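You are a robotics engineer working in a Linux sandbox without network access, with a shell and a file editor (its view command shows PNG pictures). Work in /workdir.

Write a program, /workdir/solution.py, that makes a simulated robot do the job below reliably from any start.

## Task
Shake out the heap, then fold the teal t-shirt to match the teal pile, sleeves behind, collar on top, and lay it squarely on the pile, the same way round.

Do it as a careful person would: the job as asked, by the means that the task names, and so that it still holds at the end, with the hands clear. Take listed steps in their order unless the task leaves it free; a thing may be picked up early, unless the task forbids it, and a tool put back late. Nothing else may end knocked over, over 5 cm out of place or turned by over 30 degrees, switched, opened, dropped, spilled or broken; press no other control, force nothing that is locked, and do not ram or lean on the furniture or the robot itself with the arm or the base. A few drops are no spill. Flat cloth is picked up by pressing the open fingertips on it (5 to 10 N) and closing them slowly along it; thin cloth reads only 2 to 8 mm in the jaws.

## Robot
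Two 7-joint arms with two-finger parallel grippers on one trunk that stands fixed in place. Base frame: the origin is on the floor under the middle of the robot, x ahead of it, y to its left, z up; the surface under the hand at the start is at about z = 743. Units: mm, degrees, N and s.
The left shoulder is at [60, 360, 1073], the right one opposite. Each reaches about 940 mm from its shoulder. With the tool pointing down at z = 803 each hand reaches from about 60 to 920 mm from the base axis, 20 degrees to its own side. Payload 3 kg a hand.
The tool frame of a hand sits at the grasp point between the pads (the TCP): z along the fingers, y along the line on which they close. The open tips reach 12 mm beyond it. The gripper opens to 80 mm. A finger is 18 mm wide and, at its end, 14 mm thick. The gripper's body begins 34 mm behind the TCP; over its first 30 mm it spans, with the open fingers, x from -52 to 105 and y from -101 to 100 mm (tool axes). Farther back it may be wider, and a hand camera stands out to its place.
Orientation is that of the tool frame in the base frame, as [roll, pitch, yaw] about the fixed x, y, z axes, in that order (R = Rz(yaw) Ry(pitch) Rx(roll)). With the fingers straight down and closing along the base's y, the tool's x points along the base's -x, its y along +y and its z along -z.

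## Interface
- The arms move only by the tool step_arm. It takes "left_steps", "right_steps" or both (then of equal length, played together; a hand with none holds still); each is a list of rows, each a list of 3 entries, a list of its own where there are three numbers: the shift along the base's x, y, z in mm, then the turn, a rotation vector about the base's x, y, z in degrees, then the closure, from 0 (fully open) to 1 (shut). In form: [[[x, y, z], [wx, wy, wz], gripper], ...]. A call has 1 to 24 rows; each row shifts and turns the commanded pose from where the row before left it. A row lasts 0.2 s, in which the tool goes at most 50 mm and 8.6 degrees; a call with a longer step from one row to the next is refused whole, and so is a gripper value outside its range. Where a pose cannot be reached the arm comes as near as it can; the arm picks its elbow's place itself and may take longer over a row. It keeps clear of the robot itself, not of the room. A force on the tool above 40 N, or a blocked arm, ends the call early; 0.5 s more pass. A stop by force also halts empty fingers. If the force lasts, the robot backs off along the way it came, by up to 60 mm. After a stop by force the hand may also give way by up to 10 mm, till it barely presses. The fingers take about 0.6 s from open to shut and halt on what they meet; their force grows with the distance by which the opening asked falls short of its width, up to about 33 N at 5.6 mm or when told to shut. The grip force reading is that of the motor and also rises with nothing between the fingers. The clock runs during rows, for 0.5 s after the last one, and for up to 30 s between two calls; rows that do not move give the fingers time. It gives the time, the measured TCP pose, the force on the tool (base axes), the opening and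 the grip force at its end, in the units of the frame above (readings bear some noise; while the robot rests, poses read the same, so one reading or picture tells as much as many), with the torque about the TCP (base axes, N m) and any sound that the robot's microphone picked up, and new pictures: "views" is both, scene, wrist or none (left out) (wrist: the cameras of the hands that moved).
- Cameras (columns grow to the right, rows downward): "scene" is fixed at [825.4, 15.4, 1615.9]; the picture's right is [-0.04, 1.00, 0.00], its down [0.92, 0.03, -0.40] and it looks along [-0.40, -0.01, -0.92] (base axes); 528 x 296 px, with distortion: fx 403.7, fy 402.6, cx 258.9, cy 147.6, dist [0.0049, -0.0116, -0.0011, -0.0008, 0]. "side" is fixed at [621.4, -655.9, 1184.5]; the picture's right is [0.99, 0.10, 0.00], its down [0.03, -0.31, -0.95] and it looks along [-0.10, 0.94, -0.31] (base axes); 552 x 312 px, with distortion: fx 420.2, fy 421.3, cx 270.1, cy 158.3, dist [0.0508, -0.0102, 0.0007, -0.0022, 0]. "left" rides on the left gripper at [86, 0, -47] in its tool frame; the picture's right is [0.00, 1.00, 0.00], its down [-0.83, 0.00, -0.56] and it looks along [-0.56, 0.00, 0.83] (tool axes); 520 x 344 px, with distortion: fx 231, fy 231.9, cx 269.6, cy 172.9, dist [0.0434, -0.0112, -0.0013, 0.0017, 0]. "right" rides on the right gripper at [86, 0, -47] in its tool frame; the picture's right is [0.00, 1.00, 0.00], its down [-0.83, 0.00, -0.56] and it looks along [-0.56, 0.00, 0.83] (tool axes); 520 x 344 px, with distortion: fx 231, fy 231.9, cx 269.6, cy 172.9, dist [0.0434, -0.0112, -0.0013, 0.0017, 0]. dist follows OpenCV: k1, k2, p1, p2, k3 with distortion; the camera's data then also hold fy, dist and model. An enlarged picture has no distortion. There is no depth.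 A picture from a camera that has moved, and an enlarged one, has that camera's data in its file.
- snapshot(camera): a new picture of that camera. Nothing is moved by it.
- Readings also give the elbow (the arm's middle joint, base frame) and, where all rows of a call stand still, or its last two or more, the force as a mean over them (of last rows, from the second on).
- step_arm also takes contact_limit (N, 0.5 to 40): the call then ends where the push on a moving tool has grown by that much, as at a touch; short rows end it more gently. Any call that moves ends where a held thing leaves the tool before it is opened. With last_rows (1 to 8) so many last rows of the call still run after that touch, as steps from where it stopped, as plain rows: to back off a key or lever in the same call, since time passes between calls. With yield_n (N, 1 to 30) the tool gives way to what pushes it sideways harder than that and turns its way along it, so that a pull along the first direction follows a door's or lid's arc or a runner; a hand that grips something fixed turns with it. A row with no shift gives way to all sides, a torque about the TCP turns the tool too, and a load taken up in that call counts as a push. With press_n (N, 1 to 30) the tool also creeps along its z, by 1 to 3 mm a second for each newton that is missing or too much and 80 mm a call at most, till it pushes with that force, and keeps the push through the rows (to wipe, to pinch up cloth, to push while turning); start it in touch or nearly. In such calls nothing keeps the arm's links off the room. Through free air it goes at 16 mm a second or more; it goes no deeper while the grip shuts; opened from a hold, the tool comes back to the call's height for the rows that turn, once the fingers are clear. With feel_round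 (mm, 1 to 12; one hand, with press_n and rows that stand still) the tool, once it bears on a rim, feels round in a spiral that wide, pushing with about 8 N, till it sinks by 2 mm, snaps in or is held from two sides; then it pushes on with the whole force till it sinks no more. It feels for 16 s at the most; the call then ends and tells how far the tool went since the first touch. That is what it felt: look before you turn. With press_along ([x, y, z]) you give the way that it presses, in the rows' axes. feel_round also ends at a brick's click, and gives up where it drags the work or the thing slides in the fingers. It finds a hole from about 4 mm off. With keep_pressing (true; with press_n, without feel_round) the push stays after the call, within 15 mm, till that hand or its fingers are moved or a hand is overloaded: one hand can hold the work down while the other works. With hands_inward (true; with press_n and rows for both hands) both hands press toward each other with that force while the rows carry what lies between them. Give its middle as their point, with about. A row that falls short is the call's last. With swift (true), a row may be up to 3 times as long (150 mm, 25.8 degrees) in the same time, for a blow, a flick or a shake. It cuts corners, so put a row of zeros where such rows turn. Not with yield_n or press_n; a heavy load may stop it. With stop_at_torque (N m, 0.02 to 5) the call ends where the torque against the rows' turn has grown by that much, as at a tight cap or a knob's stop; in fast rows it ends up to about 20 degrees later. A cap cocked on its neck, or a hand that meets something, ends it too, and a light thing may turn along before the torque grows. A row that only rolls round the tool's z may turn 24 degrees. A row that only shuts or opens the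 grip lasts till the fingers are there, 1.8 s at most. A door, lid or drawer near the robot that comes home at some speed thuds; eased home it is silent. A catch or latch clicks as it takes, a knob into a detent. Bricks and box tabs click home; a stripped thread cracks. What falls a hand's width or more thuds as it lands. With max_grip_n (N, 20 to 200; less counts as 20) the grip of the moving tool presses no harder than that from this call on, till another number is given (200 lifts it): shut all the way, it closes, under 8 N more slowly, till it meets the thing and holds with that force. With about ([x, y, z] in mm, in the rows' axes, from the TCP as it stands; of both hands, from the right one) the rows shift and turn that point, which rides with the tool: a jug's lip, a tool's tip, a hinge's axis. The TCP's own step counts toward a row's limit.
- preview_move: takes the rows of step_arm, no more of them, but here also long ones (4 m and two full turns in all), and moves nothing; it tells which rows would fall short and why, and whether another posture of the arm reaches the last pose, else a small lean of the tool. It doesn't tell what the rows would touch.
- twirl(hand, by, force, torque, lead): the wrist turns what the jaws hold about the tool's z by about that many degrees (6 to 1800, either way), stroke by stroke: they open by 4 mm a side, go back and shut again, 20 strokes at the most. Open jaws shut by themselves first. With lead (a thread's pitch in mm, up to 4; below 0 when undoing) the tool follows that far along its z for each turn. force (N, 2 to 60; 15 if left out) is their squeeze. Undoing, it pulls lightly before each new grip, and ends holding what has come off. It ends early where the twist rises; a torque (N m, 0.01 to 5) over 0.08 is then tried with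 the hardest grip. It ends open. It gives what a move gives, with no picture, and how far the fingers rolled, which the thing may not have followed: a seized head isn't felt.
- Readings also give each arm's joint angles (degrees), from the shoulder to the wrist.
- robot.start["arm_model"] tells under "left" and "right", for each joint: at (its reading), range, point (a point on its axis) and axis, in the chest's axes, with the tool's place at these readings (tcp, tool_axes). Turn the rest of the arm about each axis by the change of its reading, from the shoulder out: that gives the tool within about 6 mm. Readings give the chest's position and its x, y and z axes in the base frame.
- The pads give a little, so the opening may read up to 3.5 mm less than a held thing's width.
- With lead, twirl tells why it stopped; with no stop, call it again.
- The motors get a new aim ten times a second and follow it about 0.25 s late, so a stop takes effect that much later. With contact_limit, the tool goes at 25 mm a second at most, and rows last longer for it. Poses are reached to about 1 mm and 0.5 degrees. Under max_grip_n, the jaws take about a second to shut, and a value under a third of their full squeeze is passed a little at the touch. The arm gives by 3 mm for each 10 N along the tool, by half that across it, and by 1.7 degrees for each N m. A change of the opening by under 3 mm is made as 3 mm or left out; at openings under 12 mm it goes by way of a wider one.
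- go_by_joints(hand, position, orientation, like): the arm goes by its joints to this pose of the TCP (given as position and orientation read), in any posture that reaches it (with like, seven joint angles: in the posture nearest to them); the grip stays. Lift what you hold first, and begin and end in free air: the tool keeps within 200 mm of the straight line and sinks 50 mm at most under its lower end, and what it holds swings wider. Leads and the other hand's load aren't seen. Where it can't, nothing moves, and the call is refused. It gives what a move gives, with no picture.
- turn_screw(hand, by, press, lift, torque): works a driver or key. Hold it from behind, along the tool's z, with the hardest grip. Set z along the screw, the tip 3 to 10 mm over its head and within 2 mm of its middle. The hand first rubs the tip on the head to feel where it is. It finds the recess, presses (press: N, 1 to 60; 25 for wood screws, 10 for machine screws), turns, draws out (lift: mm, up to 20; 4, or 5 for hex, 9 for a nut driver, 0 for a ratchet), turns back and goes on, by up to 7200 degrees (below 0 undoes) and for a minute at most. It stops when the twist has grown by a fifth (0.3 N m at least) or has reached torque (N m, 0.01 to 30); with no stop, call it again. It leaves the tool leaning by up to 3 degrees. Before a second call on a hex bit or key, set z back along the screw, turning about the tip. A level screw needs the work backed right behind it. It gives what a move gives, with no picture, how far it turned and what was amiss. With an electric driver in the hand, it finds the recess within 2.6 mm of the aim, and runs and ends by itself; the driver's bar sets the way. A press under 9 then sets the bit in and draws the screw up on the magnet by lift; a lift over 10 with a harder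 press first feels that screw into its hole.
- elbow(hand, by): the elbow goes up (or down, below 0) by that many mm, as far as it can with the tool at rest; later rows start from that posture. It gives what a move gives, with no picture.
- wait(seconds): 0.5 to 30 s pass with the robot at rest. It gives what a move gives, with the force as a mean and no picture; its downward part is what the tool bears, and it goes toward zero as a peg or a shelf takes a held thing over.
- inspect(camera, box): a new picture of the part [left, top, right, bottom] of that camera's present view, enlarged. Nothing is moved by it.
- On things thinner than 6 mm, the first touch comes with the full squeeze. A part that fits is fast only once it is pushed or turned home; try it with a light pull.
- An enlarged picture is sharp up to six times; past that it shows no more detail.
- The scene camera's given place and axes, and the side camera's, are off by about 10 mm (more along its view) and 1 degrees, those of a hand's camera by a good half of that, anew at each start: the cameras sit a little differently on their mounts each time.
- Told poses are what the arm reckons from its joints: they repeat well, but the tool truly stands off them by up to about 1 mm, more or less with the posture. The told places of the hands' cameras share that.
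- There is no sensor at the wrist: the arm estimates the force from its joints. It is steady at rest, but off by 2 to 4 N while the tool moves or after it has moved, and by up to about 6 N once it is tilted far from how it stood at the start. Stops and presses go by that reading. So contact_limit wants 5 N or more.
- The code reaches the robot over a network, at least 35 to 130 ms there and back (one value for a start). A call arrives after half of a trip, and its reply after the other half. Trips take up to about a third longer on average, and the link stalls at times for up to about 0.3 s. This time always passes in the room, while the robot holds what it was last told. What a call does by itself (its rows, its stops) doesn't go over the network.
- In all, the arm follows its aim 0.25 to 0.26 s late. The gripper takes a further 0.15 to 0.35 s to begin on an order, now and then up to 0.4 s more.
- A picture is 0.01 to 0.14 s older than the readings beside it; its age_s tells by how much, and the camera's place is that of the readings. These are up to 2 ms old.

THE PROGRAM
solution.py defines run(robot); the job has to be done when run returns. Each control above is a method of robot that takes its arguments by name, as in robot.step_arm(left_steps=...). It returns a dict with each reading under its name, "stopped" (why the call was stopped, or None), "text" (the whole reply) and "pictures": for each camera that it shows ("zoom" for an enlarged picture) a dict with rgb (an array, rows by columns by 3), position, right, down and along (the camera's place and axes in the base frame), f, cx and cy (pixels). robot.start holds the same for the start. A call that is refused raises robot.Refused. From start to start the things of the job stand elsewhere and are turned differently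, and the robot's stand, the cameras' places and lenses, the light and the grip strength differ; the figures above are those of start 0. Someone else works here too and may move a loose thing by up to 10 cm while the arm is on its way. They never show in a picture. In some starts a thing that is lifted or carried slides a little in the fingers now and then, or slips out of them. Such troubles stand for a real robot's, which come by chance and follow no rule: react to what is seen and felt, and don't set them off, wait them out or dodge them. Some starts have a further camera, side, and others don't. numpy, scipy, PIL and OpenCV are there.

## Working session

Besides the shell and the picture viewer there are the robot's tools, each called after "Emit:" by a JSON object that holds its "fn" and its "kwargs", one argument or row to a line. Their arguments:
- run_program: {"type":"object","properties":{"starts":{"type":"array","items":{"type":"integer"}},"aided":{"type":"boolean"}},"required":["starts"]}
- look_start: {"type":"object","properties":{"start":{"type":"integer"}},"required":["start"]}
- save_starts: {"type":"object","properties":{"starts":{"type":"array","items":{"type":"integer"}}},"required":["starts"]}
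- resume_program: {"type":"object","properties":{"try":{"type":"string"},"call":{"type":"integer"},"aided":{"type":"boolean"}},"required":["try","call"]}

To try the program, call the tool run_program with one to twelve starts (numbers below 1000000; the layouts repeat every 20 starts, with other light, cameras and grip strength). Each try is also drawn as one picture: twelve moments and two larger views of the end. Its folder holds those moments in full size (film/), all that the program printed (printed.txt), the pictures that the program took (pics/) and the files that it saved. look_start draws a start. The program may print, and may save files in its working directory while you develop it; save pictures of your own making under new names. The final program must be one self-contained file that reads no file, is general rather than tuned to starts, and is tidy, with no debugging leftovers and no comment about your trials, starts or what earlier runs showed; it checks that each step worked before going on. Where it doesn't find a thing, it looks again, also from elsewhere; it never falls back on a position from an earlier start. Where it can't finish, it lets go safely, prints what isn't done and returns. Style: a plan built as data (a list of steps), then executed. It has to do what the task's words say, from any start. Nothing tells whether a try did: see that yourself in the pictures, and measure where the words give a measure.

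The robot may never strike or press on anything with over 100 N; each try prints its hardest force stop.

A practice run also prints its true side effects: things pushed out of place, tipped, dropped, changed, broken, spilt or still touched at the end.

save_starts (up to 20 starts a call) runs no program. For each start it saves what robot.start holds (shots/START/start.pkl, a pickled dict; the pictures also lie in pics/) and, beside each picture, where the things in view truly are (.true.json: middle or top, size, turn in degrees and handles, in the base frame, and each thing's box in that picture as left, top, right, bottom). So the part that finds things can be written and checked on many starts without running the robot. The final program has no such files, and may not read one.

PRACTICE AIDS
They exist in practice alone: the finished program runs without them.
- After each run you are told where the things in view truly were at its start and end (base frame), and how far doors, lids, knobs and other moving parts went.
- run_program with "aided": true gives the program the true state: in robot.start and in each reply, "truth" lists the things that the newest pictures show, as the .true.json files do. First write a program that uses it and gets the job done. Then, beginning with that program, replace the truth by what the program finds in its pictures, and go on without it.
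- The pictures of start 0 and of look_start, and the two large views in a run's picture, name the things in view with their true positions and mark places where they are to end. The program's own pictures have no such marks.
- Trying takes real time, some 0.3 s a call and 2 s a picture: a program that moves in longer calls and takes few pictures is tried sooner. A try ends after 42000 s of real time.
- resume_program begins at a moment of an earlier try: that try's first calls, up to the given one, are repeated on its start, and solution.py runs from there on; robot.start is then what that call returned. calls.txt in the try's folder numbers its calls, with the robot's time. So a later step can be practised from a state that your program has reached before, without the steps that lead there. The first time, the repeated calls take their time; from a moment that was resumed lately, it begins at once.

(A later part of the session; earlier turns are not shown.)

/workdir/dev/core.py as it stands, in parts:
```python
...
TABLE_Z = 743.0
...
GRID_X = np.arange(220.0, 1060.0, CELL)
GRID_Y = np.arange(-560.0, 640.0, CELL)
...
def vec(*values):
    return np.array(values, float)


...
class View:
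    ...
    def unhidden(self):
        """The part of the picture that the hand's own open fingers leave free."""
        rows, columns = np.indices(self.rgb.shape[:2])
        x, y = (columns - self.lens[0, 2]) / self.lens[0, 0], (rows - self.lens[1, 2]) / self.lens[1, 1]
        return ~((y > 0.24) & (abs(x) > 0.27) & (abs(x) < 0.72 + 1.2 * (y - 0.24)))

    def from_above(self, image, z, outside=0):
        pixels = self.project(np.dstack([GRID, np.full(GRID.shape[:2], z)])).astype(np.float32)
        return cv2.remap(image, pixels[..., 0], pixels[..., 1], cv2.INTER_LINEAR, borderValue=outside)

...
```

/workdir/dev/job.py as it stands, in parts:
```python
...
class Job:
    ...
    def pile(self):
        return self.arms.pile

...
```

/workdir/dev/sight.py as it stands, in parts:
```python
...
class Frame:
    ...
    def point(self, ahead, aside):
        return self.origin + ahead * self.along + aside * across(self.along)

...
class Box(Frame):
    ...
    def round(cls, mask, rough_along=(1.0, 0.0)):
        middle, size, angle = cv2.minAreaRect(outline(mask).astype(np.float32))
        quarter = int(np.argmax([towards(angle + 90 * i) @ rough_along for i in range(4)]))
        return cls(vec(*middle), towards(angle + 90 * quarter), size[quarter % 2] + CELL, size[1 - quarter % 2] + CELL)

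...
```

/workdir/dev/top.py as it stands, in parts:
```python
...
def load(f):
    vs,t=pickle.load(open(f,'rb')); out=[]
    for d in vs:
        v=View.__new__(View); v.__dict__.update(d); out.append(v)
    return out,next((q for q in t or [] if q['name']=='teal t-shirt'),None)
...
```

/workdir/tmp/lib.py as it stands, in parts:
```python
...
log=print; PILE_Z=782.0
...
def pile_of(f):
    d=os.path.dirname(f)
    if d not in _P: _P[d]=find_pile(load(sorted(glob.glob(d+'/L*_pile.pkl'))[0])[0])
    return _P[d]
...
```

```bash
cd /workdir; cat dev/job.py
```

```text
# ---------------------------------------------------------------- the job

SURVEY = [{"left": Pose(vec(590, 150, 1190), 0, (20, 0)), "right": Pose(vec(590, -290, 1190), 0, (20, 0))},
          {"left": Pose(vec(600, 300, 1060), -75, (0, -28)), "right": Pose(vec(600, -280, 1060), 75, (0, 28))},
          {"left": Pose(vec(520, 200, 1020), -20, (-15, 5)), "right": Pose(vec(520, -200, 1020), 20, (-15, -5))}]
LOOKS = [{"left": Pose(vec(570, 60, 1170), 0, (28, 0)), "right": Pose(vec(570, -240, 1170), 0, (28, 0))},
         {"left": Pose(vec(700, 60, 1120), 0, (16, 0)), "right": Pose(vec(700, -240, 1120), 0, (16, 0))}]
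SHAKE_AT, DRAW_FROM, DRAW_TO = vec(570, -70), vec(790, -100), vec(365, -100)
EMPTY, FIRM = 0.8, 1.95
HEM_TURN, LAY_STEP, FOLD_LIMIT = 0, 130, 60
FOLD_INSET, FOLD_GAP, FOLD_ASIDE, HANG, LEAD, END_AT, END_Z, HEM_SHORT = 14, 46, 65, 230, 124, -92, 32, 34


def strip_width(ahead):
    """The width to fold to; the hem's end is narrower, so that it stays hidden."""
    return float(np.interp(ahead, [0, 330], [174, 192]))


class Job:
    def __init__(self, robot):
        self.robot, self.arms = robot, Arms(robot)
        self.mounts = {hand: np.zeros(6) for hand in HANDS}
        self.sight = self.spine = None
        self.held_at = []

    @property
    def pile(self):
        return self.arms.pile

    # -------- looking

    def views_from(self, *places):
        views = []
        for poses in places:
            self.arms.go(poses, step=100, swift=True)
            for hand in HANDS if poses is LOOKS[0] else ():
                self.arms.untwist(hand, 20)
            views += [View(self.robot.snapshot(camera=hand)["pictures"][hand], hand, self.mounts[hand]) for hand in poses]
        return views

    def look(self):
        self.sight = Sight(self.views_from(*LOOKS), self.pile)

    def look_at_pile(self):
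        above = Pose(at(self.pile.origin + (45, 0), 1040), 0, (28, 0))
        return self.views_from({"left": above, "right": PARKED["right"]})[:1]

    # -------- handling cloth

    def nip(self, poses):
        """Presses the open fingertips on the cloth and closes them along it."""
        arms = self.arms
        arms.go({hand: pose.moved(0, 0, 20) for hand, pose in poses.items()}, poses, exact=True)
        if any(norm(arms.pose[hand].p - poses[hand].p) > 12 for hand in poses):
            raise Trouble("the hands did not get to the cloth")
        arms.pose.update({hand: replace(arms.pose[hand], gap=arms.opening(hand)) for hand in poses})
        for _ in range(4):
            arms.go(*[{hand: arms.pose[hand] for hand in poses}] * 5, exact=True, press_n=7)
            if min(arms.force(hand)[2] for hand in poses) > 4.5:
                break
        shut = {hand: replace(arms.pose[hand], gap=0.0) for hand in poses}
        arms.go({hand: pose.moved(1.2, 0, 0) for hand, pose in shut.items()}, shut, exact=True, max_grip_n=20)
        for _ in range(4):
            arms.wait(0.5)
            if min(arms.reply[hand + "_gripper_force"] for hand in poses) > 12:
                break

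    def pinch(self, options, route):
        """Takes the cloth at the grips; a hand that catches too little tries again farther in."""
        trouble, poses, taken = choose_pinch(options, route, self.pile)
        if trouble > 40:
            raise OutOfReach("the hands cannot get there")
        arms = self.arms
        arms.go({**PARKED, **{hand: replace(pose, p=at(pose.p, 960)) for hand, pose in poses.items()}}, step=100, swift=True)
        for hand in poses:
            arms.untwist(hand, 30)
        for enough in (FIRM, FIRM, EMPTY):
            self.nip(poses)
            poses = {hand: pose.moved(*(-6 * towards(taken[hand].out)), 0) for hand, pose in poses.items()
                     if arms.opening(hand) < enough}
            if not poses:
                return {hand: arms.pose[hand] for hand in taken}, taken
            arms.go({hand: replace(arms.pose[hand].moved(0, 0, 8), gap=pose.gap) for hand, pose in poses.items()},
                    {hand: pose.moved(0, 0, 50) for hand, pose in poses.items()}, exact=True)
        raise Trouble("the fingers catch no cloth")

    def carry(self, waypoints, step, **options):
        stopped = self.arms.go(*waypoints, step=step, swift=True, **options)
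        if stopped or any(self.arms.opening(hand) < EMPTY for hand in waypoints[-1]):
            raise Trouble(stopped or "the cloth slipped out")

    def let_go(self, gap=32.0, back=(0.0, 0.0)):
        arms = self.arms
        free = {hand: replace(pose, gap=gap) for hand, pose in arms.pose.items() if pose.gap < 1}
        if free:
            self.held_at = [pose.p[:2] for pose in free.values()]
            arms.go(free, {hand: pose.moved(*back, 35) for hand, pose in free.items()}, exact=True)
        low = {hand: replace(pose, p=at(pose.p, 920)) for hand, pose in arms.pose.items() if pose.p[2] < 900}
        if low:
            arms.go(low, step=70, swift=True)

    def set_down(self):
        """Lays down on the mat whatever the hands still hold aloft, and lets go."""
        arms = self.arms
        if any(pose.gap < 1 and arms.opening(hand) > EMPTY and pose.p[2] > 860 for hand, pose in arms.pose.items()):
            hold = Hold.of(arms.pose)
            high = hold.to(DRAW_FROM, 1185, line=90.0, span=min(hold.span, 300))
            arms.go(*hold.way_to(high), *laying(high, DRAW_FROM, DRAW_TO), step=110, swift=True)
        self.let_go()
        self.held_at = []

    def stretch(self, hold, widest):
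        """Widens the hold till the cloth is taut."""
        arms = self.arms
        while hold.span < widest - 5:
            wider = replace(hold, span=min(hold.span + 120, widest)).poses()
            stopped = arms.go({hand: replace(arms.pose[hand], p=wider[hand].p) for hand in HANDS},
                              step=10, exact=True, contact_limit=5)
            hold = replace(hold, span=Hold.of(arms.pose).span)
            if min(arms.opening(hand) for hand in HANDS) < EMPTY:
                raise Trouble("the cloth slipped out")
            if stopped or (arms.force("right") - arms.force("left"))[:2] @ towards(hold.line) > 7:
                break
        return replace(hold, span=hold.span - 10)

    def spread(self, grips, hanging, way, widest, lay_step):
        """Lifts the shirt by two grips, stretches and shakes it, and lays it down along a way."""
        def lifting(pinch, taken):
            low = Hold.of(pinch)
            low = low.to(low.middle, TABLE_Z + 90)
            high = hanging(low, taken).to(SHAKE_AT, 1200)
            return high, [low.poses()] + low.way_to(high)

        def route(pinch, taken):
            high, lift = lifting(pinch, taken)
            return lift + laying(replace(high, span=max(high.span, 0.75 * widest)), *way(pinch))

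        pinch, taken = self.pinch([dict(zip(HANDS, pair)) for pair in (grips, grips[::-1])], route)
        high, lift = lifting(pinch, taken)
        self.carry(lift, 110)
        high = self.stretch(high, widest)
        up, down = high.to(SHAKE_AT, 1250).poses(), high.to(SHAKE_AT, 1150).poses()
        lay = laying(high, *way(pinch))
        self.carry([up, down, down, up, up, down, down, up], 110)
        self.carry(lay[:1], 90)
        self.carry(lay[1:], lay_step)
        self.let_go()

    def spread_any(self, choices, *how):
        for grips in choices:
            try:
                self.spread(grips, *how)
                return self.look()
            except OutOfReach:
                continue
        raise Trouble("the shirt's tips are out of reach")

    def fold(self, moves, left_first, draw=vec(0, 0, 0)):
        """Carries two grips over to their targets, after drawing the whole shirt a little way."""
        grips, targets = (dict(zip(HANDS, part)) for part in zip(*sorted(moves, key=lambda move: -move[0].xy @ left_first)))

        def route(pinch, taken):
            drawn = {hand: replace(pose.moved(*draw), gap=0.0) for hand, pose in pinch.items()}
            return [drawn] * bool(draw.any()) + folding(drawn, {hand: targets[hand] + at(draw, 0) for hand in HANDS})

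        self.carry(route(*self.pinch([grips], route)), 60)
        self.let_go()

    # -------- the steps

    def survey(self):
        views = self.views_from(*SURVEY)
        self.mounts = fit_mounts(views)
        self.arms.pile = find_pile(views) or find_pile(self.views_from(*LOOKS, PARKED))
        if not self.pile:
            raise Trouble("the pile is not in view")
        self.arms.pile = find_pile(self.look_at_pile()) or self.pile
        self.sight = Sight(views, self.pile)

    def shake_out(self):
        def hanging(low, taken):
            return replace(tips_outward(low, taken), line=90.0, span=low.span + 30)

        choices = [[Grip(tip.xy - 22 * tip.out, heading(tip.out), heading(tip.out) + 90, 42) for tip in pair]
                   for pair in self.sight.tip_pairs(self.held_at)]
        self.spread_any(choices, hanging, lambda pinch: (DRAW_FROM, DRAW_TO), 600, 80)

    def lay_flat(self):
        """Lifts the shirt by its hem and lays it on its front, across the table."""
        hem = self.sight.hem()
        out = heading(-hem.along)
        front = out + 180 * self.sight.face_up(hem)
        pile_edge = min(self.pile.point(ahead, aside)[1] for ahead in (115, -115) for aside in (95, -95))

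        def hanging(low, taken):
            return replace(low, line=0.0, span=low.span - 10)

        def way(pinch):
            facing = towards(front - Hold.of(pinch).line)[1]
            end = vec(495, np.clip(pile_edge - 425, -280, -262) if facing < 0 else min(pile_edge - 65, 105))
            return end - (0, 430 * np.sign(facing)), end

        choices = [[Grip(self.sight.corner(hem, side, 18, 12), out - 20 * side, out, 36) for side in (1, -1)],
                   [Grip(self.sight.corner(hem, side, 15, 18), out - 45 * side, out + 90, 32) for side in (1, -1)]]
        self.spread_any(choices[::-1] if HEM_TURN else choices, hanging, way, 320, LAY_STEP)

    def fold_side(self, side):
        sight, spine = self.sight, self.spine
        sleeve, out = sight.sleeve(spine, side), heading(side * across(spine.along))
        grips = [Grip(sight.corner(spine, side, 22, 18), out, out, 30), Grip(sleeve.xy - 20 * sleeve.out, out, out, 30)]
        targets = []
        for grip, height in zip(grips, (24, 30)):
            ahead, aside = spine.local(grip.xy)
            half, other = strip_width(ahead) / 2, sight.flank(spine, -side, max(ahead, 60), 20)
            crease = half + 2.5 + (np.clip(half - other, -8, 8) if other < 125 else 0)
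            targets.append(at(spine.point(ahead, 2 * side * crease - aside), TABLE_Z + height))
        self.fold(zip(grips, targets), vec(0, 1))
        self.look()

    def fold_in_half(self):
        sight, spine = self.sight, self.spine
        out = heading(-spine.along)
        grips = [Grip(sight.corner(spine, side, 18, 9), out, out, 40, 10) for side in (1, -1)]
        aheads, asides = spine.local(np.array([grip.xy for grip in grips]))
        collar = max(sight.end(spine, 1, 0, 70), (sight.end(spine, 1, 75) + sight.end(spine, 1, -75)) / 2 + 12)
        middle = (sight.flank(spine, 1, 350, 25) - sight.flank(spine, -1, 350, 25)) / 2
        targets = [at(spine.point(collar - HEM_SHORT - ahead, middle + aside), TABLE_Z + 40)
                   for ahead, aside in zip(aheads - aheads.mean(), asides - asides.mean())]
        draw = targets[0][1] - FOLD_LIMIT
        self.fold(zip(grips, targets), vec(-1, 0), at(-draw * spine.along, 14) * (draw > 10))
        self.look()

    def bundle(self):
        return Box.round(opened(self.sight.mask, 20), self.spine.along)

    def lay_on_pile(self):
        bundle = self.bundle()
        self.arms.pile = find_pile(self.look_at_pile()) or self.pile
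        edges = np.array([self.sight.end(bundle, -1, aside) for aside in (FOLD_ASIDE, -FOLD_ASIDE)])
        edges = np.clip(edges.mean(), edges - 4, edges + 4)
        out = heading(-bundle.along)
        self.move_bundle([Grip(bundle.point(edge + FOLD_INSET, aside), out, out, FOLD_GAP, 14)
                          for edge, aside in zip(edges, (FOLD_ASIDE, -FOLD_ASIDE))], bundle.along, out)

    def move_bundle(self, grips, along, chest):
        """Hangs the folded shirt from its fold, turns its chest away and lays it on the pile from the far end."""
        pile = self.pile
        turn = heading(pile.along) - chest

        def stages(pinch, taken):
            low = Hold.of(pinch)
            start, top = low.middle, PILE_Z + HANG
            lift = [low.to(start[:2] + ahead * along, start[2] + rise) for ahead, rise in ((10, 45), (50, 200))]
            turned = low.to(vec(590, start[1]) if start[1] < 100 else start[:2] + 120 * along, top + 45, line=wrap(low.line + turn, 90))
            lead = next((ahead for ahead in range(LEAD, 0, -4)
                         if can_reach("right", turned.to(pile.point(ahead, 0), top + 12).poses()["right"])), 0)
            lay = [turned.to(pile.point(ahead, 0), z).poses() for ahead, z in
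                   ((lead, top + 45), (lead, top + 12), (lead - 30, top - 14), (END_AT + 22, PILE_Z + END_Z + 20),
                    (END_AT, PILE_Z + END_Z))]
            lift.append(lift[-1].to(lift[-1].middle, top + 20))
            return [hold.poses() for hold in lift] + lift[-1].way_to(turned), lay[:1], lay[1:]

        left_first = towards(90 - turn)
        taken = dict(zip(HANDS, sorted(grips, key=lambda grip: -grip.xy @ left_first)))
        lift, travel, lay = stages(*self.pinch([taken], lambda pinch, taken: sum(stages(pinch, taken), [])))
        self.carry(lift, 55)
        self.carry(travel, 55)
        self.carry(lay, 40)
        self.let_go(24, -12 * pile.along)

    # -------- the checks

    def all_found(self):
        return bool(self.pile and self.sight)

    def hem_shows(self):
        return self.sight.hem() is not None

    def lies_flat(self):
        sight, hem = self.sight, self.sight.hem()
        if hem is None or len(sight.flower) > 20 or abs(hem.along[1]) < 0.9:
            return False
        spine = self.spine = sight.spine(hem)
        return all(min(sight.flank(spine, side, ahead) for ahead in (60, 130, 200)) > 140
                   and sight.flank(spine, side, 310, 80) > 174 and 372 < sight.end(spine, 1, 97 * side) < 430
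                   for side in (1, -1))

    def side_folded(self, side):
        return all(abs(self.sight.flank(self.spine, side, ahead, 20) - strip_width(ahead) / 2) < 22
                   for ahead in range(30, 380, 40))

    def half_folded(self):
        bundle = self.bundle()
        return 195 < bundle.length < 255 and 165 < bundle.width < 215

    def on_pile(self):
        return True


@dataclass(frozen=True)
class Step:
    name: str
    act: callable
    check: callable
    tries: int = 2


PLAN = [Step("find the pile and the heap", Job.survey, Job.all_found),
        Step("shake out the heap", Job.shake_out, Job.hem_shows),
        Step("lay the shirt flat on its front", Job.lay_flat, Job.lies_flat, 3),
        Step("fold the first side in", lambda job: job.fold_side(1), lambda job: job.side_folded(1)),
        Step("fold the second side in", lambda job: job.fold_side(-1), lambda job: job.side_folded(1) and job.side_folded(-1)),
        Step("fold the hem up to the collar", Job.fold_in_half, Job.half_folded),
        Step("turn the shirt over onto the pile", Job.lay_on_pile, Job.on_pile)]
START_OVER, MOST_ATTEMPTS = 1, 16


def attempt(job, step):
    """Carries out one step and tells whether it worked. The hands are free afterwards."""
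    try:
        step.act(job)
        return step.check(job)
    except (Trouble, job.robot.Refused) as trouble:
        print("%s: %s" % (step.name, trouble))
        job.set_down()
        if job.pile:
            job.look()
        return False


def run(robot):
    job, index, failures = Job(robot), 0, 0
    try:
        for _ in range(MOST_ATTEMPTS):
            step = PLAN[index]
            if attempt(job, step):
                index, failures = index + 1, 0
                if index == len(PLAN):
                    return
            else:
                failures += 1
                if index > START_OVER and (failures >= step.tries or not PLAN[index - 1].check(job)):
                    index, failures = START_OVER, 0
    except (Trouble, robot.Refused) as trouble:
        print(trouble)
    print("Not done: " + "; ".join(step.name for step in PLAN[index:]))
```

```bash
cd /workdir; cat dev/d1.py; cat dev/dbg.py; cat tmp/m.py; cat dev/mock.py
```

```text
# start: method, hem closing, lay step, (inset, gap, aside)
VAR={0:('C2',0,130,(14,46,78)),1:('C2',0,130,(14,46,65)),6:('C2',1,100,(18,56,65)),14:('C2',1,145,(10,40,72)),
     4:('C2',0,100,(18,46,65)),8:('C2',1,130,(14,46,58)),2:('C2',0,145,(12,52,72)),5:('C2',0,100,(22,50,70)),13:('C2',1,130,(14,36,65)),
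     3:('F1',0,145,(0,0,0)),10:('F1',1,100,(0,0,0)),16:('C1',1,130,(14,50,0))}
NLOOK=[0]; STEP=['']
def keep(name,views):
    NLOOK[0]+=1
    t=LAST[0].get('truth')
    pickle.dump(([vars(v) for v in views],t),open('L%02d_%s.pkl'%(NLOOK[0],name),'wb'))
    log('LOOK',NLOOK[0],name,next((q for q in t or [] if q['name']=='teal t-shirt'),None))
    return views
_look=Job.look
def look(job):
    _look(job); keep(STEP[0],job.sight.views)
Job.look=look
_lap=Job.look_at_pile
Job.look_at_pile=lambda job:keep('pile',_lap(job))
_choose=choose_pinch
def choose_pinch(options,route,pile):
    r=_choose(options,route,pile); log('trouble',round(r[0],1),[(g.xy.round().tolist(),round(g.closing)) for g in (r[2] or options[0]).values()]); return r
_attempt=attempt
def attempt(job,step):
    i=PLAN.index(step); STEP[0]=['survey','op','flat','side1','side2','half','end'][i]
    ok=_attempt(job,step); log('STEP',STEP[0],ok,'%.0f'%(time.time()-T0))
    if i==0: keep('survey',job.sight.views)
    if not ok and i>=3 and time.time()-T0>4500 and not DROPPED[0]:
        log('STEP goes on regardless'); return True
    DROPPED[0]=False
    return ok
DROPPED=[False]
_set=Job.set_down
def set_down(job):
    DROPPED[0]=True; log('TROUBLE',sys.exc_info()[1]); _set(job)
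Job.set_down=set_down
import sys
def end_look(job):
    keep('end',_lap(job)+job.views_from({'left':Pose(at(job.pile.origin+(-60,0),1000),0,(-5,0))},SURVEY[1]))
def one_hand(job,grip,way):
    pinch,_=job.pinch([{'left':grip}],lambda pinch,taken:sum(way(pinch['left']),[])); a,b,c=way(pinch['left'])
    job.carry(a,55); job.carry(b,55); job.carry(c,40)
def lay_on_pile(job):
    if METHOD=='C2':
        Job.lay_on_pile(job); end_look(job); pile=job.pile
        if time.time()-T0<9000 and (not DRY or job.spine.along[1]>0):
            log('RELAY'); out=heading(-pile.along)
            job.move_bundle([Grip(pile.point(END_AT-20+FOLD_INSET,a),out,out,FOLD_GAP,14+39) for a in(FOLD_ASIDE,-FOLD_ASIDE)],pile.along,heading(pile.along)); end_look(job)
        return
    b=job.bundle(); pile=job.arms.pile=find_pile(job.look_at_pile()) or job.pile; u=b.along; turn=wrap(heading(pile.along)-heading(u)+180)
    P=lambda p,xy,z,t=0:{'left':Pose(at(xy,z),p.yaw+t,(0,0),0.)}
    if METHOD=='C1':
        g=Grip(b.point(job.sight.end(b,-1,0)+FOLD_INSET,0),heading(-u),heading(-u),FOLD_GAP,10); top=PILE_Z+HANG
        one_hand(job,g,lambda p:([P(p,p.p[:2]+15*u,p.p[2]+45),P(p,p.p[:2]+110*u,p.p[2]+190),P(p,p.p[:2]+130*u,top+50)],[P(p,pile.point(LEAD,0),top+45,turn)],
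            [P(p,pile.point(a,0),z,turn) for a,z in((LEAD,top+12),(LEAD-30,top-14),(END_AT+22,PILE_Z+END_Z+20),(END_AT,PILE_Z+END_Z))]))
        job.let_go(24,-12*pile.along)
    else:
        g=Grip(b.point(job.sight.end(b,1,0)-22,0),heading(u),heading(u),44,9); top=PILE_Z+200
        one_hand(job,g,lambda p:([P(p,p.p[:2]-15*u,p.p[2]+45),P(p,p.p[:2]-110*u,p.p[2]+190),P(p,p.p[:2]-120*u,top+50)],[P(p,pile.point(-125,0),top+45,turn)],
            [P(p,pile.point(a,0),z,turn) for a,z in((-125,top+12),(-95,top-14),(65,PILE_Z+END_Z+20),(88,PILE_Z+END_Z))]))
        job.let_go(24,12*pile.along)
    end_look(job)
PLAN[-1]=replace(PLAN[-1],act=lay_on_pile)
class FakeSight(Sight):
    def __init__(s,frame,poly,hem=True,up=False):
        m=np.zeros(GRID.shape[:2],np.uint8); pts=[frame.point(a,b) for a,b in poly]
        cv2.fillPoly(m,[cell_of(np.array(pts))[:,::-1].round().astype(np.int32)],1)
        s.mask=s.shape=m>0; s.cells=GRID[s.mask]; s.frame=frame; s.up=up; s.tips=tips_of(s.mask); s.views=[]
    def hem(s): return s.frame
    def face_up(s,h): return s.up
def timing(job):
    arms=job.arms; p=Pose(vec(700,-330,762),0,gap=36); R='right'
    arms.go({R:p.moved(0,0,200)})
    for kind in range(5):
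        arms.go({R:p.moved(0,0,20)},{R:p},exact=True); log('KIND',kind)
        arms.go(*[{R:arms.pose[R]}]*5,exact=True,press_n=7); q=replace(arms.pose[R],gap=0.)
        if kind==0: arms.go({R:q},exact=True,max_grip_n=20)
        if kind==1: arms.go({R:q},exact=True,max_grip_n=200)
        if kind==2: arms.go({R:q.moved(1.2,0,0)},{R:q},exact=True,max_grip_n=20)
        if kind==3: arms.go({R:q},exact=True,max_grip_n=20,press_n=7)
        if kind==4: arms.go(*[{R:replace(q.moved(1.2*(i%2),0,0),gap=g)} for i,g in enumerate((36,27,18,9,0))][1:],exact=True,max_grip_n=200)
        for _ in range(3): arms.wait(0.5)
        arms.go({R:replace(q,gap=36)},exact=True)
    arms.go({R:p.moved(0,0,200)},exact=True)
def dry(robot):
    job=Job(robot); arms=job.arms; play=arms.play; job.survey(); me=layout(robot)
    if me in(1,2): timing(job)
    tip=min(job.sight.tips,key=lambda t:t.xy[1]+300*t.filled); g=Grip(tip.xy-24*tip.out,heading(tip.out),heading(tip.out)+90,42)
    way=lambda p,t:[{'right':Pose(q,p['right'].yaw,(0,0),0.)} for q in(at(p['right'].p,1230),vec(930,-230,1230),vec(930,-230,930))]
    arms.go(*way(*job.pinch([{'right':g}],way)),step=140,swift=True); job.let_go()
    def play2(hands,path,options):
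        options={k:v for k,v in options.items() if k not in('press_n','contact_limit')}
        t=arms.reply['time_s']; st=play(hands,path,options)
        log('      rows',len(path),'extra %.1f'%(arms.reply['time_s']-t-0.2*len(path)),{h:(round(norm(np.array(arms.reply[h+'_position'])-path[-1][h].p)),round(path[-1][h].yaw),np.round(path[-1][h].lean).tolist()) for h in hands})
        return st
    arms.play=play2; arms.opening=lambda h:max(float(arms.reply[h+'_opening']),2.); arms.force=lambda h:vec(0,0,7)
    Job.look=lambda job:job.views_from(LOOKS[0]); Job.look_at_pile=_lap; globals()['find_pile']=lambda v:None
    sym=lambda half:half+[(a,-b) for a,b in half[::-1]]
    flat=sym([(0,157),(250,155),(240,190),(330,225),(400,97),(420,54)])
    def go(f,*a):
        try: f(*a)
        except Trouble as e: log('TROUBLE',e); job.let_go(); job.look()
    for k,face in enumerate((False,True)[::1 if me%2 else -1]):
        rot=[0,25,-25,80,-80,50,-50][(me+3*k)%7]; job.look(); job.sight=FakeSight(Frame(vec(640,-110),towards(180+rot)),flat,up=face); go(job.lay_flat)
        H=np.mean(job.held_at,0); sg=1 if H[1]<-100 else -1; log('SENSE',sg,H)
        job.spine=Frame(H-(0,15*sg),towards(90*sg+[0,6,-6][me%3])); job.sight=FakeSight(job.spine,flat)
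        go(job.fold_side,1); go(job.fold_side,-1)
        job.sight=FakeSight(job.spine,sym([(0,88),(400,96),(420,54)])); go(job.fold_in_half)
        job.sight=FakeSight(Frame(np.mean(job.held_at,0),job.spine.along),sym([(-185,92),(15,96),(35,54)])); go(lay_on_pile,job)
_run=run
def run(robot):
    global METHOD,HEM_TURN,LAY_STEP,FOLD_INSET,FOLD_GAP,FOLD_ASIDE,HEM_SHORT
    me=layout(robot); METHOD,HEM_TURN,LAY_STEP,(FOLD_INSET,FOLD_GAP,FOLD_ASIDE)=VAR.get(me,VAR[1]); log(me,VAR.get(me))
    if METHOD=='F1': HEM_SHORT=42
    try: (dry if DRY else _run)(Spy(robot,11500))
    except Late: log('late')
    except Exception: log(traceback.format_exc()); print('error')
import time, pickle, traceback
T0=time.time()
LOG=open('log.txt','w')
def log(*a): print(*a,file=LOG,flush=True)
def layout(robot):
    p=robot.start['left_position']; return min(IDS,key=lambda s:abs(IDS[s][0]-p[0])+abs(IDS[s][1]-p[1]))
class Late(BaseException): pass
VIEWS='both'; CPU=[0]; NCALL=[0]; LAST=[None]
def shirt_truth(reply):
    return next((t for t in reply.get('truth') or [] if t['name']=='teal t-shirt'),None)
def note(reply,tag):
    st=(reply['stopped'] or '')[:160]
    f=lambda h:'%s %s F%s o%.1f/%.0f E%s'%(h[0],[round(v) if i<2 else v for i,v in enumerate(reply[h+'_position'])],reply[h+'_force'],reply[h+'_opening'],reply[h+'_gripper_force'],[round(v) for v in reply.get(h+'_elbow')])
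    log('[%d %5.0fs %6.1f] %s | %s | %s %s'%(NCALL[0],time.time()-T0,reply['time_s'],tag,f('left'),f('right'),st))
    log('      J',[[round(v) for v in reply[h+'_joint angles']] for h in ('left','right')])
    t=shirt_truth(reply); x=[l for l in reply['text'].split('\n') if 'short' in l or 'sound' in l or 'could' in l]
    if x: log('      X',x)
    if t: log('      T',[[int(v) for v in c] for c in t['own_corners']+[t['neck']]],'open',t['lies_open'],'top',t['top_z'])
class Spy:
    def __init__(s,robot,limit): s.r=robot; s.start=robot.start; s.Refused=robot.Refused; s.limit=limit
    def __getattr__(s,name):
        fn=getattr(s.r,name)
        def call(**kw):
            if time.time()-T0>s.limit: raise Late()
            if name=='step_arm': VIEWS and kw.setdefault('views',VIEWS)
            NCALL[0]+=1
            cpu=time.process_time()-CPU[0]; r=fn(**kw); LAST[0]=r; CPU[0]=time.process_time()
            if name in('step_arm','wait','go_by_joints','elbow'):
                who=[f.name for f in traceback.extract_stack()[:-1] if f.name not in('go','play2','carry','play','send','run','call','main','<module>','_run_code','_run_module_as_main','run_path','_run_module_code')][-2:]
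                n=len(kw.get('left_steps') or kw.get('right_steps') or [])
                note(r,'/'.join(who)+' n%d c%.1f '%(n,cpu)+' '.join(k for k in kw if k not in('left_steps','right_steps','views','position','orientation')))
            return r
        return call
import sys,os,time; sys.path.insert(0,'/workdir/dev'); os.chdir('/workdir/tmp')
from mock import *
import importlib.util
for s in map(int,sys.argv[1:]):
    sp=importlib.util.spec_from_file_location('sol','/workdir/solution.py'); m=importlib.util.module_from_spec(sp); sys.modules['sol']=m; sp.loader.exec_module(m); G=vars(m)
    def pics(i,h):
        p,hh,mm,t=pickle.load(open(f'/workdir/runs/004_start{s}/s{min(i,2)}_{h}.pkl','rb')) if i<4 or not os.path.exists(f'/workdir/runs/004_start{s}/a_{h}.pkl') else pickle.load(open(f'/workdir/runs/004_start{s}/a_{h}.pkl','rb'))
        return p,t
    t=time.time(); r=Mock(s,G,pics); G['run'](r); print(s,r.r['time_s'],time.time()-t)
    L=open('log.txt').read()
    if 'Traceback' in L: print(L[-900:])
    print([l for l in L.split('\n') if 'TROUBLE' in l])
"""Kinematic stand-in without cloth: checks rows, reach and clearances."""
import pickle,numpy as np,sys,runpy
from scipy.spatial.transform import Rotation as Rot
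class Refused(Exception): pass
class Mock:
    Refused=Refused
    def __init__(s,start,G,pics):
        s.start=pickle.load(open(f'/workdir/shots/{start}/start.pkl','rb')); s.G=G; s.pics=pics; s.n=0
        s.r={k:v for k,v in s.start.items() if k!='pictures'}
        s.start['truth']=pics(0,'left')[1]
    def step_arm(s,**kw):
        G=s.G; r=s.r=dict(s.r); n=len(kw.get('left_steps') or kw.get('right_steps')); assert 1<=n<=24
        k=3 if kw.get('swift') else 1; worst=[1e9,0,1e9]
        for i in range(n):
            for h in ('left','right'):
                if h+'_steps' not in kw: continue
                d,w,g=kw[h+'_steps'][i]; assert np.linalg.norm(d)<=50*k and np.linalg.norm(w)<=8.6*k and 0<=g<=1
                r[h+'_position']=(np.array(r[h+'_position'])+d).round(2).tolist()
                r[h+'_orientation']=(Rot.from_rotvec(w,degrees=True)*Rot.from_euler('xyz',r[h+'_orientation'],degrees=True)).as_euler('xyz',degrees=True).tolist()
                r[h+'_opening']=max(80*(1-g),3)
        r['time_s']+=0.2*n+0.65; r['stopped']=None
        return r
    def snapshot(s,camera):
        p,t=s.pics(s.n//2,camera); s.n+=1
        return dict(s.r,pictures={camera:p},truth=t)
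    def go_by_joints(s,**kw): return s.r
    def elbow(s,**kw): return s.r
    def preview_move(s,**kw): return 0
    def inspect(s,**kw): return s.r
    def wait(s,seconds): s.r=dict(s.r,time_s=s.r['time_s']+seconds); return s.r
```

```bash
cd /workdir; cat tmp/w.py; echo ------; cat tmp/q.py; echo ------; cat tmp/lib.py; echo -----; cat tmp/en.py; echo ----; cat dev/top.py; ls runs/ | tail -30; ls runs/022_start1
```

```text
import sys; exec(open('/workdir/tmp/lib.py').read())
for run,ss in (('022',(0,1,3,6,14,16,4,8,2,5,10,13)),):
  for s in ss:
    f=sorted(glob.glob(f'/workdir/runs/{run}_start{s}/L*_pile.pkl'))[0]; v=load(f)[0][0]; p=pile_of(f)
    im=v.from_above(v.rgb,740.).astype(float); free=v.from_above(v.unhidden().astype(np.float32),740.)>.99
    band=(GRID_X>400)&(GRID_X<500); prof=np.median(im[band].sum(-1),0); ys=GRID_Y; g=prof[:-4]-prof[4:]; g[ys[:-4]<440]=0
    j=np.argmax(g*(free[band].mean(0)[4:]>.9)); corner=max(p.point(a,94.5)[1] for a in(115,-115))
    print(s,'wall',ys[j+2],'pile',p.origin.round(),round(heading(p.along)),'corner',round(corner),'size',round(p.length),round(p.width))
------
import sys; exec(open('/workdir/tmp/lib.py').read())
def patch(view,frame,z,image):
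    a,b=np.meshgrid(np.arange(170.,-171,-1),np.arange(150.,-151,-1),indexing='ij')
    xy=frame.origin+a[...,None]*frame.along+b[...,None]*across(frame.along)
    px=view.project(np.dstack([xy,np.full(a.shape,z)])).astype(np.float32)
    return cv2.remap(image.astype(np.float32),px[...,0],px[...,1],cv2.INTER_CUBIC)
def seams(view,frame,z):
    g=np.log(np.maximum(patch(view,frame,z,view.rgb[...,1]),0)+5)
    d=cv2.GaussianBlur(g,(0,0),1.0)-cv2.medianBlur(cv2.GaussianBlur(g,(0,0),3.0),5)
    return cv2.GaussianBlur(np.clip(d,-0.05,0.0),(0,0),1.2)
ims=[]
for s in sys.argv[2].split(','):
  fs=sorted(glob.glob(f'/workdir/runs/{sys.argv[1]}_start{s}/L*.pkl'))
  for i,f in enumerate(fs):
    if 'pile' in f: pv=load(f)[0][0]; pile=find_pile([pv]) or pile
    if not f.endswith('end.pkl'): continue
    vs,t=load(f)
    if vs[0].place[1]<200: continue
    A=seams(pv,pile,779.); B=seams(vs[0],pile,792.)
    T=A[170-78:170-22,150-58:150+59]; R=cv2.matchTemplate(B,T,cv2.TM_CCOEFF_NORMED); j=np.unravel_index(R.argmax(),R.shape)
    ya=GRID[yellow_map([pv],780.)&pile.covers(GRID)]; yb=GRID[yellow_map(vs[:1],800.)&pile.covers(GRID,30)]
    print(s,f[-11:-4],'collar',92-j[0],92-j[1],'%.2f'%R.max(),'true neck',np.round(pile.local(np.array(t['neck'][:2]))),'daisy',np.round(pile.local(ya.mean(0))),len(ya),np.round(pile.local(yb.mean(0))),len(yb))
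    if len(ims)<10: ims+= [np.dstack([np.clip(255+5000*X,0,255).astype(np.uint8)]*3) for X in ((A,B) if s=='1' else (B,))]
cv2.imwrite('/workdir/v/t.png',sheet(ims[:10],5))
------
import sys,glob,pickle,re,os
log=print; PILE_Z=782.0
for f in ('core','moves','sight'): exec(open(f'/workdir/dev/{f}.py').read())
src=open('/workdir/dev/top.py').read(); exec(src[src.index('def load'):src.index("if __name__")])
_P={}
def pile_of(f):
    d=os.path.dirname(f)
    if d not in _P: _P[d]=find_pile(load(sorted(glob.glob(d+'/L*_pile.pkl'))[0])[0])
    return _P[d]
def sight_of(f):
    views,t=load(f); return Sight(views,pile_of(f)),t
-----
"""usage: en.py run starts [index] -> v/t.png : end state in the pile's frame"""
import sys; sys.argv_=sys.argv; exec(open('/workdir/dev/top.py').read().split("if __name__")[0])
ims=[]; idx=int(sys.argv[3]) if len(sys.argv)>3 else 0; res=float(sys.argv[4]) if len(sys.argv)>4 else 0.8
for s in sys.argv[2].split(','):
    fs=sorted(glob.glob(f'/workdir/runs/{sys.argv[1]}_start{s}/L*_end.pkl'))
    if not fs: continue
    f=fs[idx]; views,t=load(f); T=pickle.load(open(f,'rb'))[1]
    piles=[q for q in T if q['name'].startswith('folded teal')]
    if not piles: piles=[q for q in pickle.load(open(sorted(glob.glob(f'/workdir/runs/{sys.argv[1]}_start{s}/L*_pile.pkl'))[-1],'rb'))[1] if q['name'].startswith('folded teal')]
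    p=max(piles,key=lambda q:q['centre'][2]); o=np.array(p['centre'][:2]); u=towards(p['yaw']+90); v=across(u)
    a=np.arange(150,-160,-res); b=np.arange(135,-135,-res); XY=o+a[:,None,None]*u+b[None,:,None]*v
    px=views[0].project(np.dstack([XY,np.full(XY.shape[:2],793.)])).astype(np.float32)
    im=cv2.remap(views[0].rgb,px[...,0],px[...,1],cv2.INTER_CUBIC); im=(255*(im/255)**0.8).astype(np.uint8)
    P=lambda A,B:(int((135-B)/res),int((150-A)/res))
    cv2.rectangle(im,P(114.5,94.5),P(-114.5,-94.5),(255,0,0),1)
    loc=[]
    for q,n in zip(t['own_corners']+[t['neck']],['H1','H2','S1','S2','N']):
        A,B=(np.array(q[:2])-o)@u,(np.array(q[:2])-o)@v; cv2.circle(im,P(A,B),2,(255,0,0),-1); cv2.putText(im,n,P(A,B),0,0.35,(255,255,0),1); loc.append((n,round(A),round(B),round(q[2])))
    print(s,loc,{k:t[k] for k in t if k not in('own_corners','neck','name','box')} if len(sys.argv)>5 else t['top_z'])
    cv2.putText(im,'%s %s'%(s,f.split('/')[-1][:-4]),(3,12),0,0.42,(255,255,255),1); ims.append(im)
cv2.imwrite('/workdir/v/t.png',sheet(ims,min(len(ims),1400//ims[0].shape[1]))[...,::-1])
----
"""usage: top.py run starts(comma) namepattern [scale] -> v/t.png"""
import sys,glob,pickle,re
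exec(open('/workdir/dev/core.py').read())
def load(f):
    vs,t=pickle.load(open(f,'rb')); out=[]
    for d in vs:
        v=View.__new__(View); v.__dict__.update(d); out.append(v)
    return out,next((q for q in t or [] if q['name']=='teal t-shirt'),None)
def top(views,z,c,half,res=1.0):
    xs=np.arange(c[0]+half[0],c[0]-half[0],-res); ys=np.arange(c[1]+half[1],c[1]-half[1],-res)
    P=np.stack(np.meshgrid(xs,ys,indexing='ij')+(np.full((len(xs),len(ys)),z),),-1)
    acc=np.zeros(P.shape[:2]+(3,)); W=np.zeros(P.shape[:2])
    for v in views:
        px=v.project(P).astype(np.float32)
        ok=cv2.remap(v.unhidden().astype(np.float32),px[...,0],px[...,1],cv2.INTER_LINEAR)>0.99
        d=P-v.place; r=np.linalg.norm(d,axis=-1); w=ok*(-d[...,2]/r)**8/(r/400)**16
        acc+=w[...,None]*cv2.remap(v.rgb,px[...,0],px[...,1],cv2.INTER_CUBIC); W+=w
    im=(acc/np.maximum(W,1e-30)[...,None]); im=(255*(im/255)**0.75).astype(np.uint8)
    return np.ascontiguousarray(im),lambda p:(int((c[1]+half[1]-p[1])/res),int((c[0]+half[0]-p[0])/res))
def sheet(ims,cols):
    while len(ims)%cols: ims.append(np.zeros_like(ims[0]))
    return np.vstack([np.hstack(ims[i:i+cols]) for i in range(0,len(ims),cols)])
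if __name__=='__main__':
    ims=[]; res=float(sys.argv[4]) if len(sys.argv)>4 else 1.6; half=eval(sys.argv[5]) if len(sys.argv)>5 else (300,320)
    for s in sys.argv[2].split(','):
        for f in sorted(glob.glob(f'/workdir/runs/{sys.argv[1]}_start{s}/L*.pkl')):
            if not re.search(sys.argv[3],f.split('/')[-1]): continue
            views,t=load(f); pile='pile' in f or 'end' in f
            c=(630,300) if pile else (560,-80)
            im,px=top(views[:1] if pile else views,785 if pile else 748,c,half,res)
            if t and not 'pile' in f:
                for p,n in zip(t['own_corners']+[t['neck']],['H1','H2','S1','S2','N']): cv2.circle(im,px(p),2,(255,0,0),-1); cv2.putText(im,n,px(p),0,0.35,(255,255,0),1)
            cv2.putText(im,'%s %s %d,%d'%(s,f.split('/')[-1][:-4],c[0],c[1]),(3,12),0,0.42,(255,255,255),1); ims.append(im)
    cv2.imwrite('/workdir/v/t.png',sheet(ims,max(1,min(len(ims),1650//ims[0].shape[1])))[...,::-1])
020_start3
020_start4
020_start5
020_start6
020_start7
020_start9
021_start0
021_start1
021_start12
021_start15
021_start16
021_start2
021_start3
021_start4
021_start5
021_start6
021_start7
021_start9
022_start0
022_start1
022_start10
022_start13
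022_start14
022_start16
022_start2
022_start3
022_start4
022_start5
022_start6
022_start8
L01_pile.pkl
L02_survey.pkl
L03_op.pkl
L04_flat.pkl
L05_side1.pkl
L06_side2.pkl
L07_half.pkl
L08_pile.pkl
L09_end.pkl
L10_end.pkl
calls.txt
film
film.png
log.txt
pics
printed.txt
solution.py
```

View /workdir/start0/pics/000_scene.png

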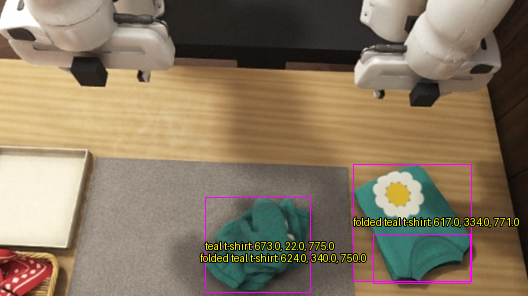

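```bash
cd /workdir; cp -r dev dev_022; cat > tmp/w.py <<'E'
import sys; exec(open('/workdir/tmp/lib.py').read())
def find_wall(views, pile):
    beyond = GRID_Y[2:-2] > pile.span(vec(0, 1))[1] + 6 if hasattr(pile,'span') else GRID_Y[2:-2]>max(pile.point(a,b)[1] for a in(110,-110) for b in (92,))+6
    rows = (GRID_X > 400) & (GRID_X < 800)
    changes = []
    for view in views:
        shade = np.log(view.from_above(view.rgb, TABLE_Z - 3)[rows].sum(-1) + 30.0)
        free = view.from_above(view.unhidden().astype(np.float32), TABLE_Z - 3)[rows] > 0.99
        changes.append(np.where(free[:, 4:] & free[:, :-4], shade[:, 4:] - shade[:, :-4], np.nan))
    changes=np.vstack(changes); n=np.isfinite(changes).sum(0)
    change = abs(np.nansum(changes,0))/np.maximum(n,100) * beyond
    j=np.argmax(change); o=np.where(abs(GRID_Y[2:-2]-GRID_Y[2:-2][j])>12,change,0)
    return GRID_Y[2:-2][j], round(change[j],2), round(o.max(),2),GRID_Y[2:-2][o.argmax()]
for d in sorted(glob.glob('/workdir/runs/02[012]_start*')+glob.glob('/workdir/runs/011_start*')):
    fs=sorted(glob.glob(d+'/L*_pile.pkl'))
    if not fs: continue
    f=fs[0]; v=load(f)[0]; p=pile_of(f); sv=glob.glob(d+'/L*_survey.pkl')
    print(d[-12:],find_wall(v,p),find_wall(v+load(sv[0])[0],p) if sv else '',p.origin.round())
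E
python3 tmp/w.py 2>&1 | sed 's/np.float64//g' | tail -42; python3 tmp/s1.py 022 2>&1 | head -5; cat tmp/s1.py
```

```text
s/020_start0 ((570.0), (1.44), (0.16), (584.0))  [615. 332.]
s/020_start1 ((518.0), (1.37), (0.35), (394.0))  [606. 281.]
/020_start12 ((524.0), (1.35), (0.17), (538.0))  [595. 292.]
/020_start15 ((520.0), (1.28), (0.15), (534.0))  [643. 332.]
/020_start16 ((522.0), (1.41), (0.19), (428.0))  [594. 309.]
s/020_start2 ((518.0), (1.4), (0.15), (532.0))  [643. 293.]
s/020_start3 ((522.0), (1.42), (0.26), (404.0))  [590. 287.]
s/020_start4 ((522.0), (1.34), (0.33), (404.0))  [641. 290.]
s/020_start5 ((524.0), (1.36), (0.37), (398.0))  [659. 283.]
s/020_start6 ((520.0), (1.4), (0.17), (534.0))  [618. 289.]
s/020_start7 ((524.0), (1.32), (0.16), (538.0))  [635. 304.]
s/020_start9 ((572.0), (1.3), (0.3), (492.0))  [654. 375.]
s/021_start0 ((572.0), (1.37), (0.16), (586.0))  [616. 333.]
s/021_start1 ((520.0), (1.34), (0.33), (394.0))  [608. 282.]
/021_start12 ((522.0), (1.34), (0.17), (536.0))  [597. 292.]
/021_start15 ((522.0), (1.33), (0.16), (536.0))  [643. 332.]
/021_start16 ((522.0), (1.4), (0.18), (428.0))  [595. 309.]
s/021_start2 ((522.0), (1.36), (0.17), (536.0))  [645. 292.]
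s/021_start3 ((522.0), (1.44), (0.26), (402.0))  [588. 286.]
s/021_start4 ((520.0), (1.4), (0.33), (404.0))  [641. 292.]
s/021_start5 ((522.0), (1.42), (0.36), (396.0))  [657. 283.]
s/021_start6 ((516.0), (1.39), (0.16), (530.0))  [617. 290.]
s/021_start7 ((520.0), (1.36), (0.17), (534.0))  [633. 302.]
s/021_start9 ((572.0), (1.35), (0.29), (490.0))  [654. 375.]
s/022_start0 ((568.0), (1.42), (0.17), (582.0)) ((570.0), (1.22), (0.13), (584.0)) [614. 333.]
s/022_start1 ((520.0), (1.37), (0.34), (394.0)) ((520.0), (1.22), (0.26), (394.0)) [608. 281.]
/022_start10 ((526.0), (1.36), (0.18), (418.0)) ((526.0), (1.18), (0.12), (420.0)) [633. 302.]
/022_start13 ((572.0), (1.38), (0.19), (586.0)) ((572.0), (1.26), (0.13), (586.0)) [613. 339.]
/022_start14 ((524.0), (1.33), (0.17), (540.0)) ((524.0), (1.3), (0.15), (538.0)) [637. 338.]
/022_start16 ((520.0), (1.38), (0.18), (428.0)) ((522.0), (1.19), (0.13), (430.0)) [594. 308.]
s/022_start2 ((522.0), (1.41), (0.17), (536.0)) ((524.0), (1.26), (0.14), (538.0)) [645. 292.]
s/022_start3 ((522.0), (1.43), (0.26), (404.0)) ((524.0), (1.22), (0.21), (404.0)) [589. 286.]
s/022_start4 ((520.0), (1.31), (0.33), (404.0)) ((524.0), (1.16), (0.21), (404.0)) [640. 291.]
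s/022_start5 ((522.0), (1.46), (0.37), (398.0)) ((522.0), (1.27), (0.27), (398.0)) [658. 284.]
s/022_start6 ((522.0), (1.45), (0.18), (408.0)) ((522.0), (1.32), (0.15), (536.0)) [619. 288.]
s/022_start8 ((518.0), (1.53), (0.17), (532.0)) ((520.0), (1.24), (0.15), (534.0)) [615. 276.]
Traceback (most recent call last):
  File "/workdir/tmp/s1.py", line 3, in <module>
    for s in sys.argv[2].split(','):
             ~~~~~~~~^^^
IndexError: list index out of range
import sys; exec(open('/workdir/tmp/lib.py').read())
run=sys.argv[1]
for s in sys.argv[2].split(','):
    fs=sorted(glob.glob(f'/workdir/runs/{run}_start{s}/L*.pkl')); i=max(k for k,f in enumerate(fs) if 'flat' in f and k+2<len(fs) and 'side2' in fs[k+2])
    pile=find_pile(load(fs[0])[0]); S=[(Sight(load(f)[0],pile),load(f)[1]) for f in fs[i:i+4] if 'end' not in f]; sp=S[0][0].spine(S[0][0].hem())
    print('==',s,round(heading(sp.along)))
    for (g,t),n in zip(S,('flat','s1','s2','half')):
        L=lambda p:'%d,%d'%sp.local(np.array(p[:2]))
        print(' ',n,'+',[round(g.flank(sp,1,a)) for a in(25,110,200,290,360)],'-',[round(g.flank(sp,-1,a)) for a in(25,110,200,290,360)],'ends',round(g.end(sp,-1,0,20)),round(g.end(sp,1,0,70)),'|',' '.join(L(p) for p in t['own_corners']+[t['neck']]))
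```

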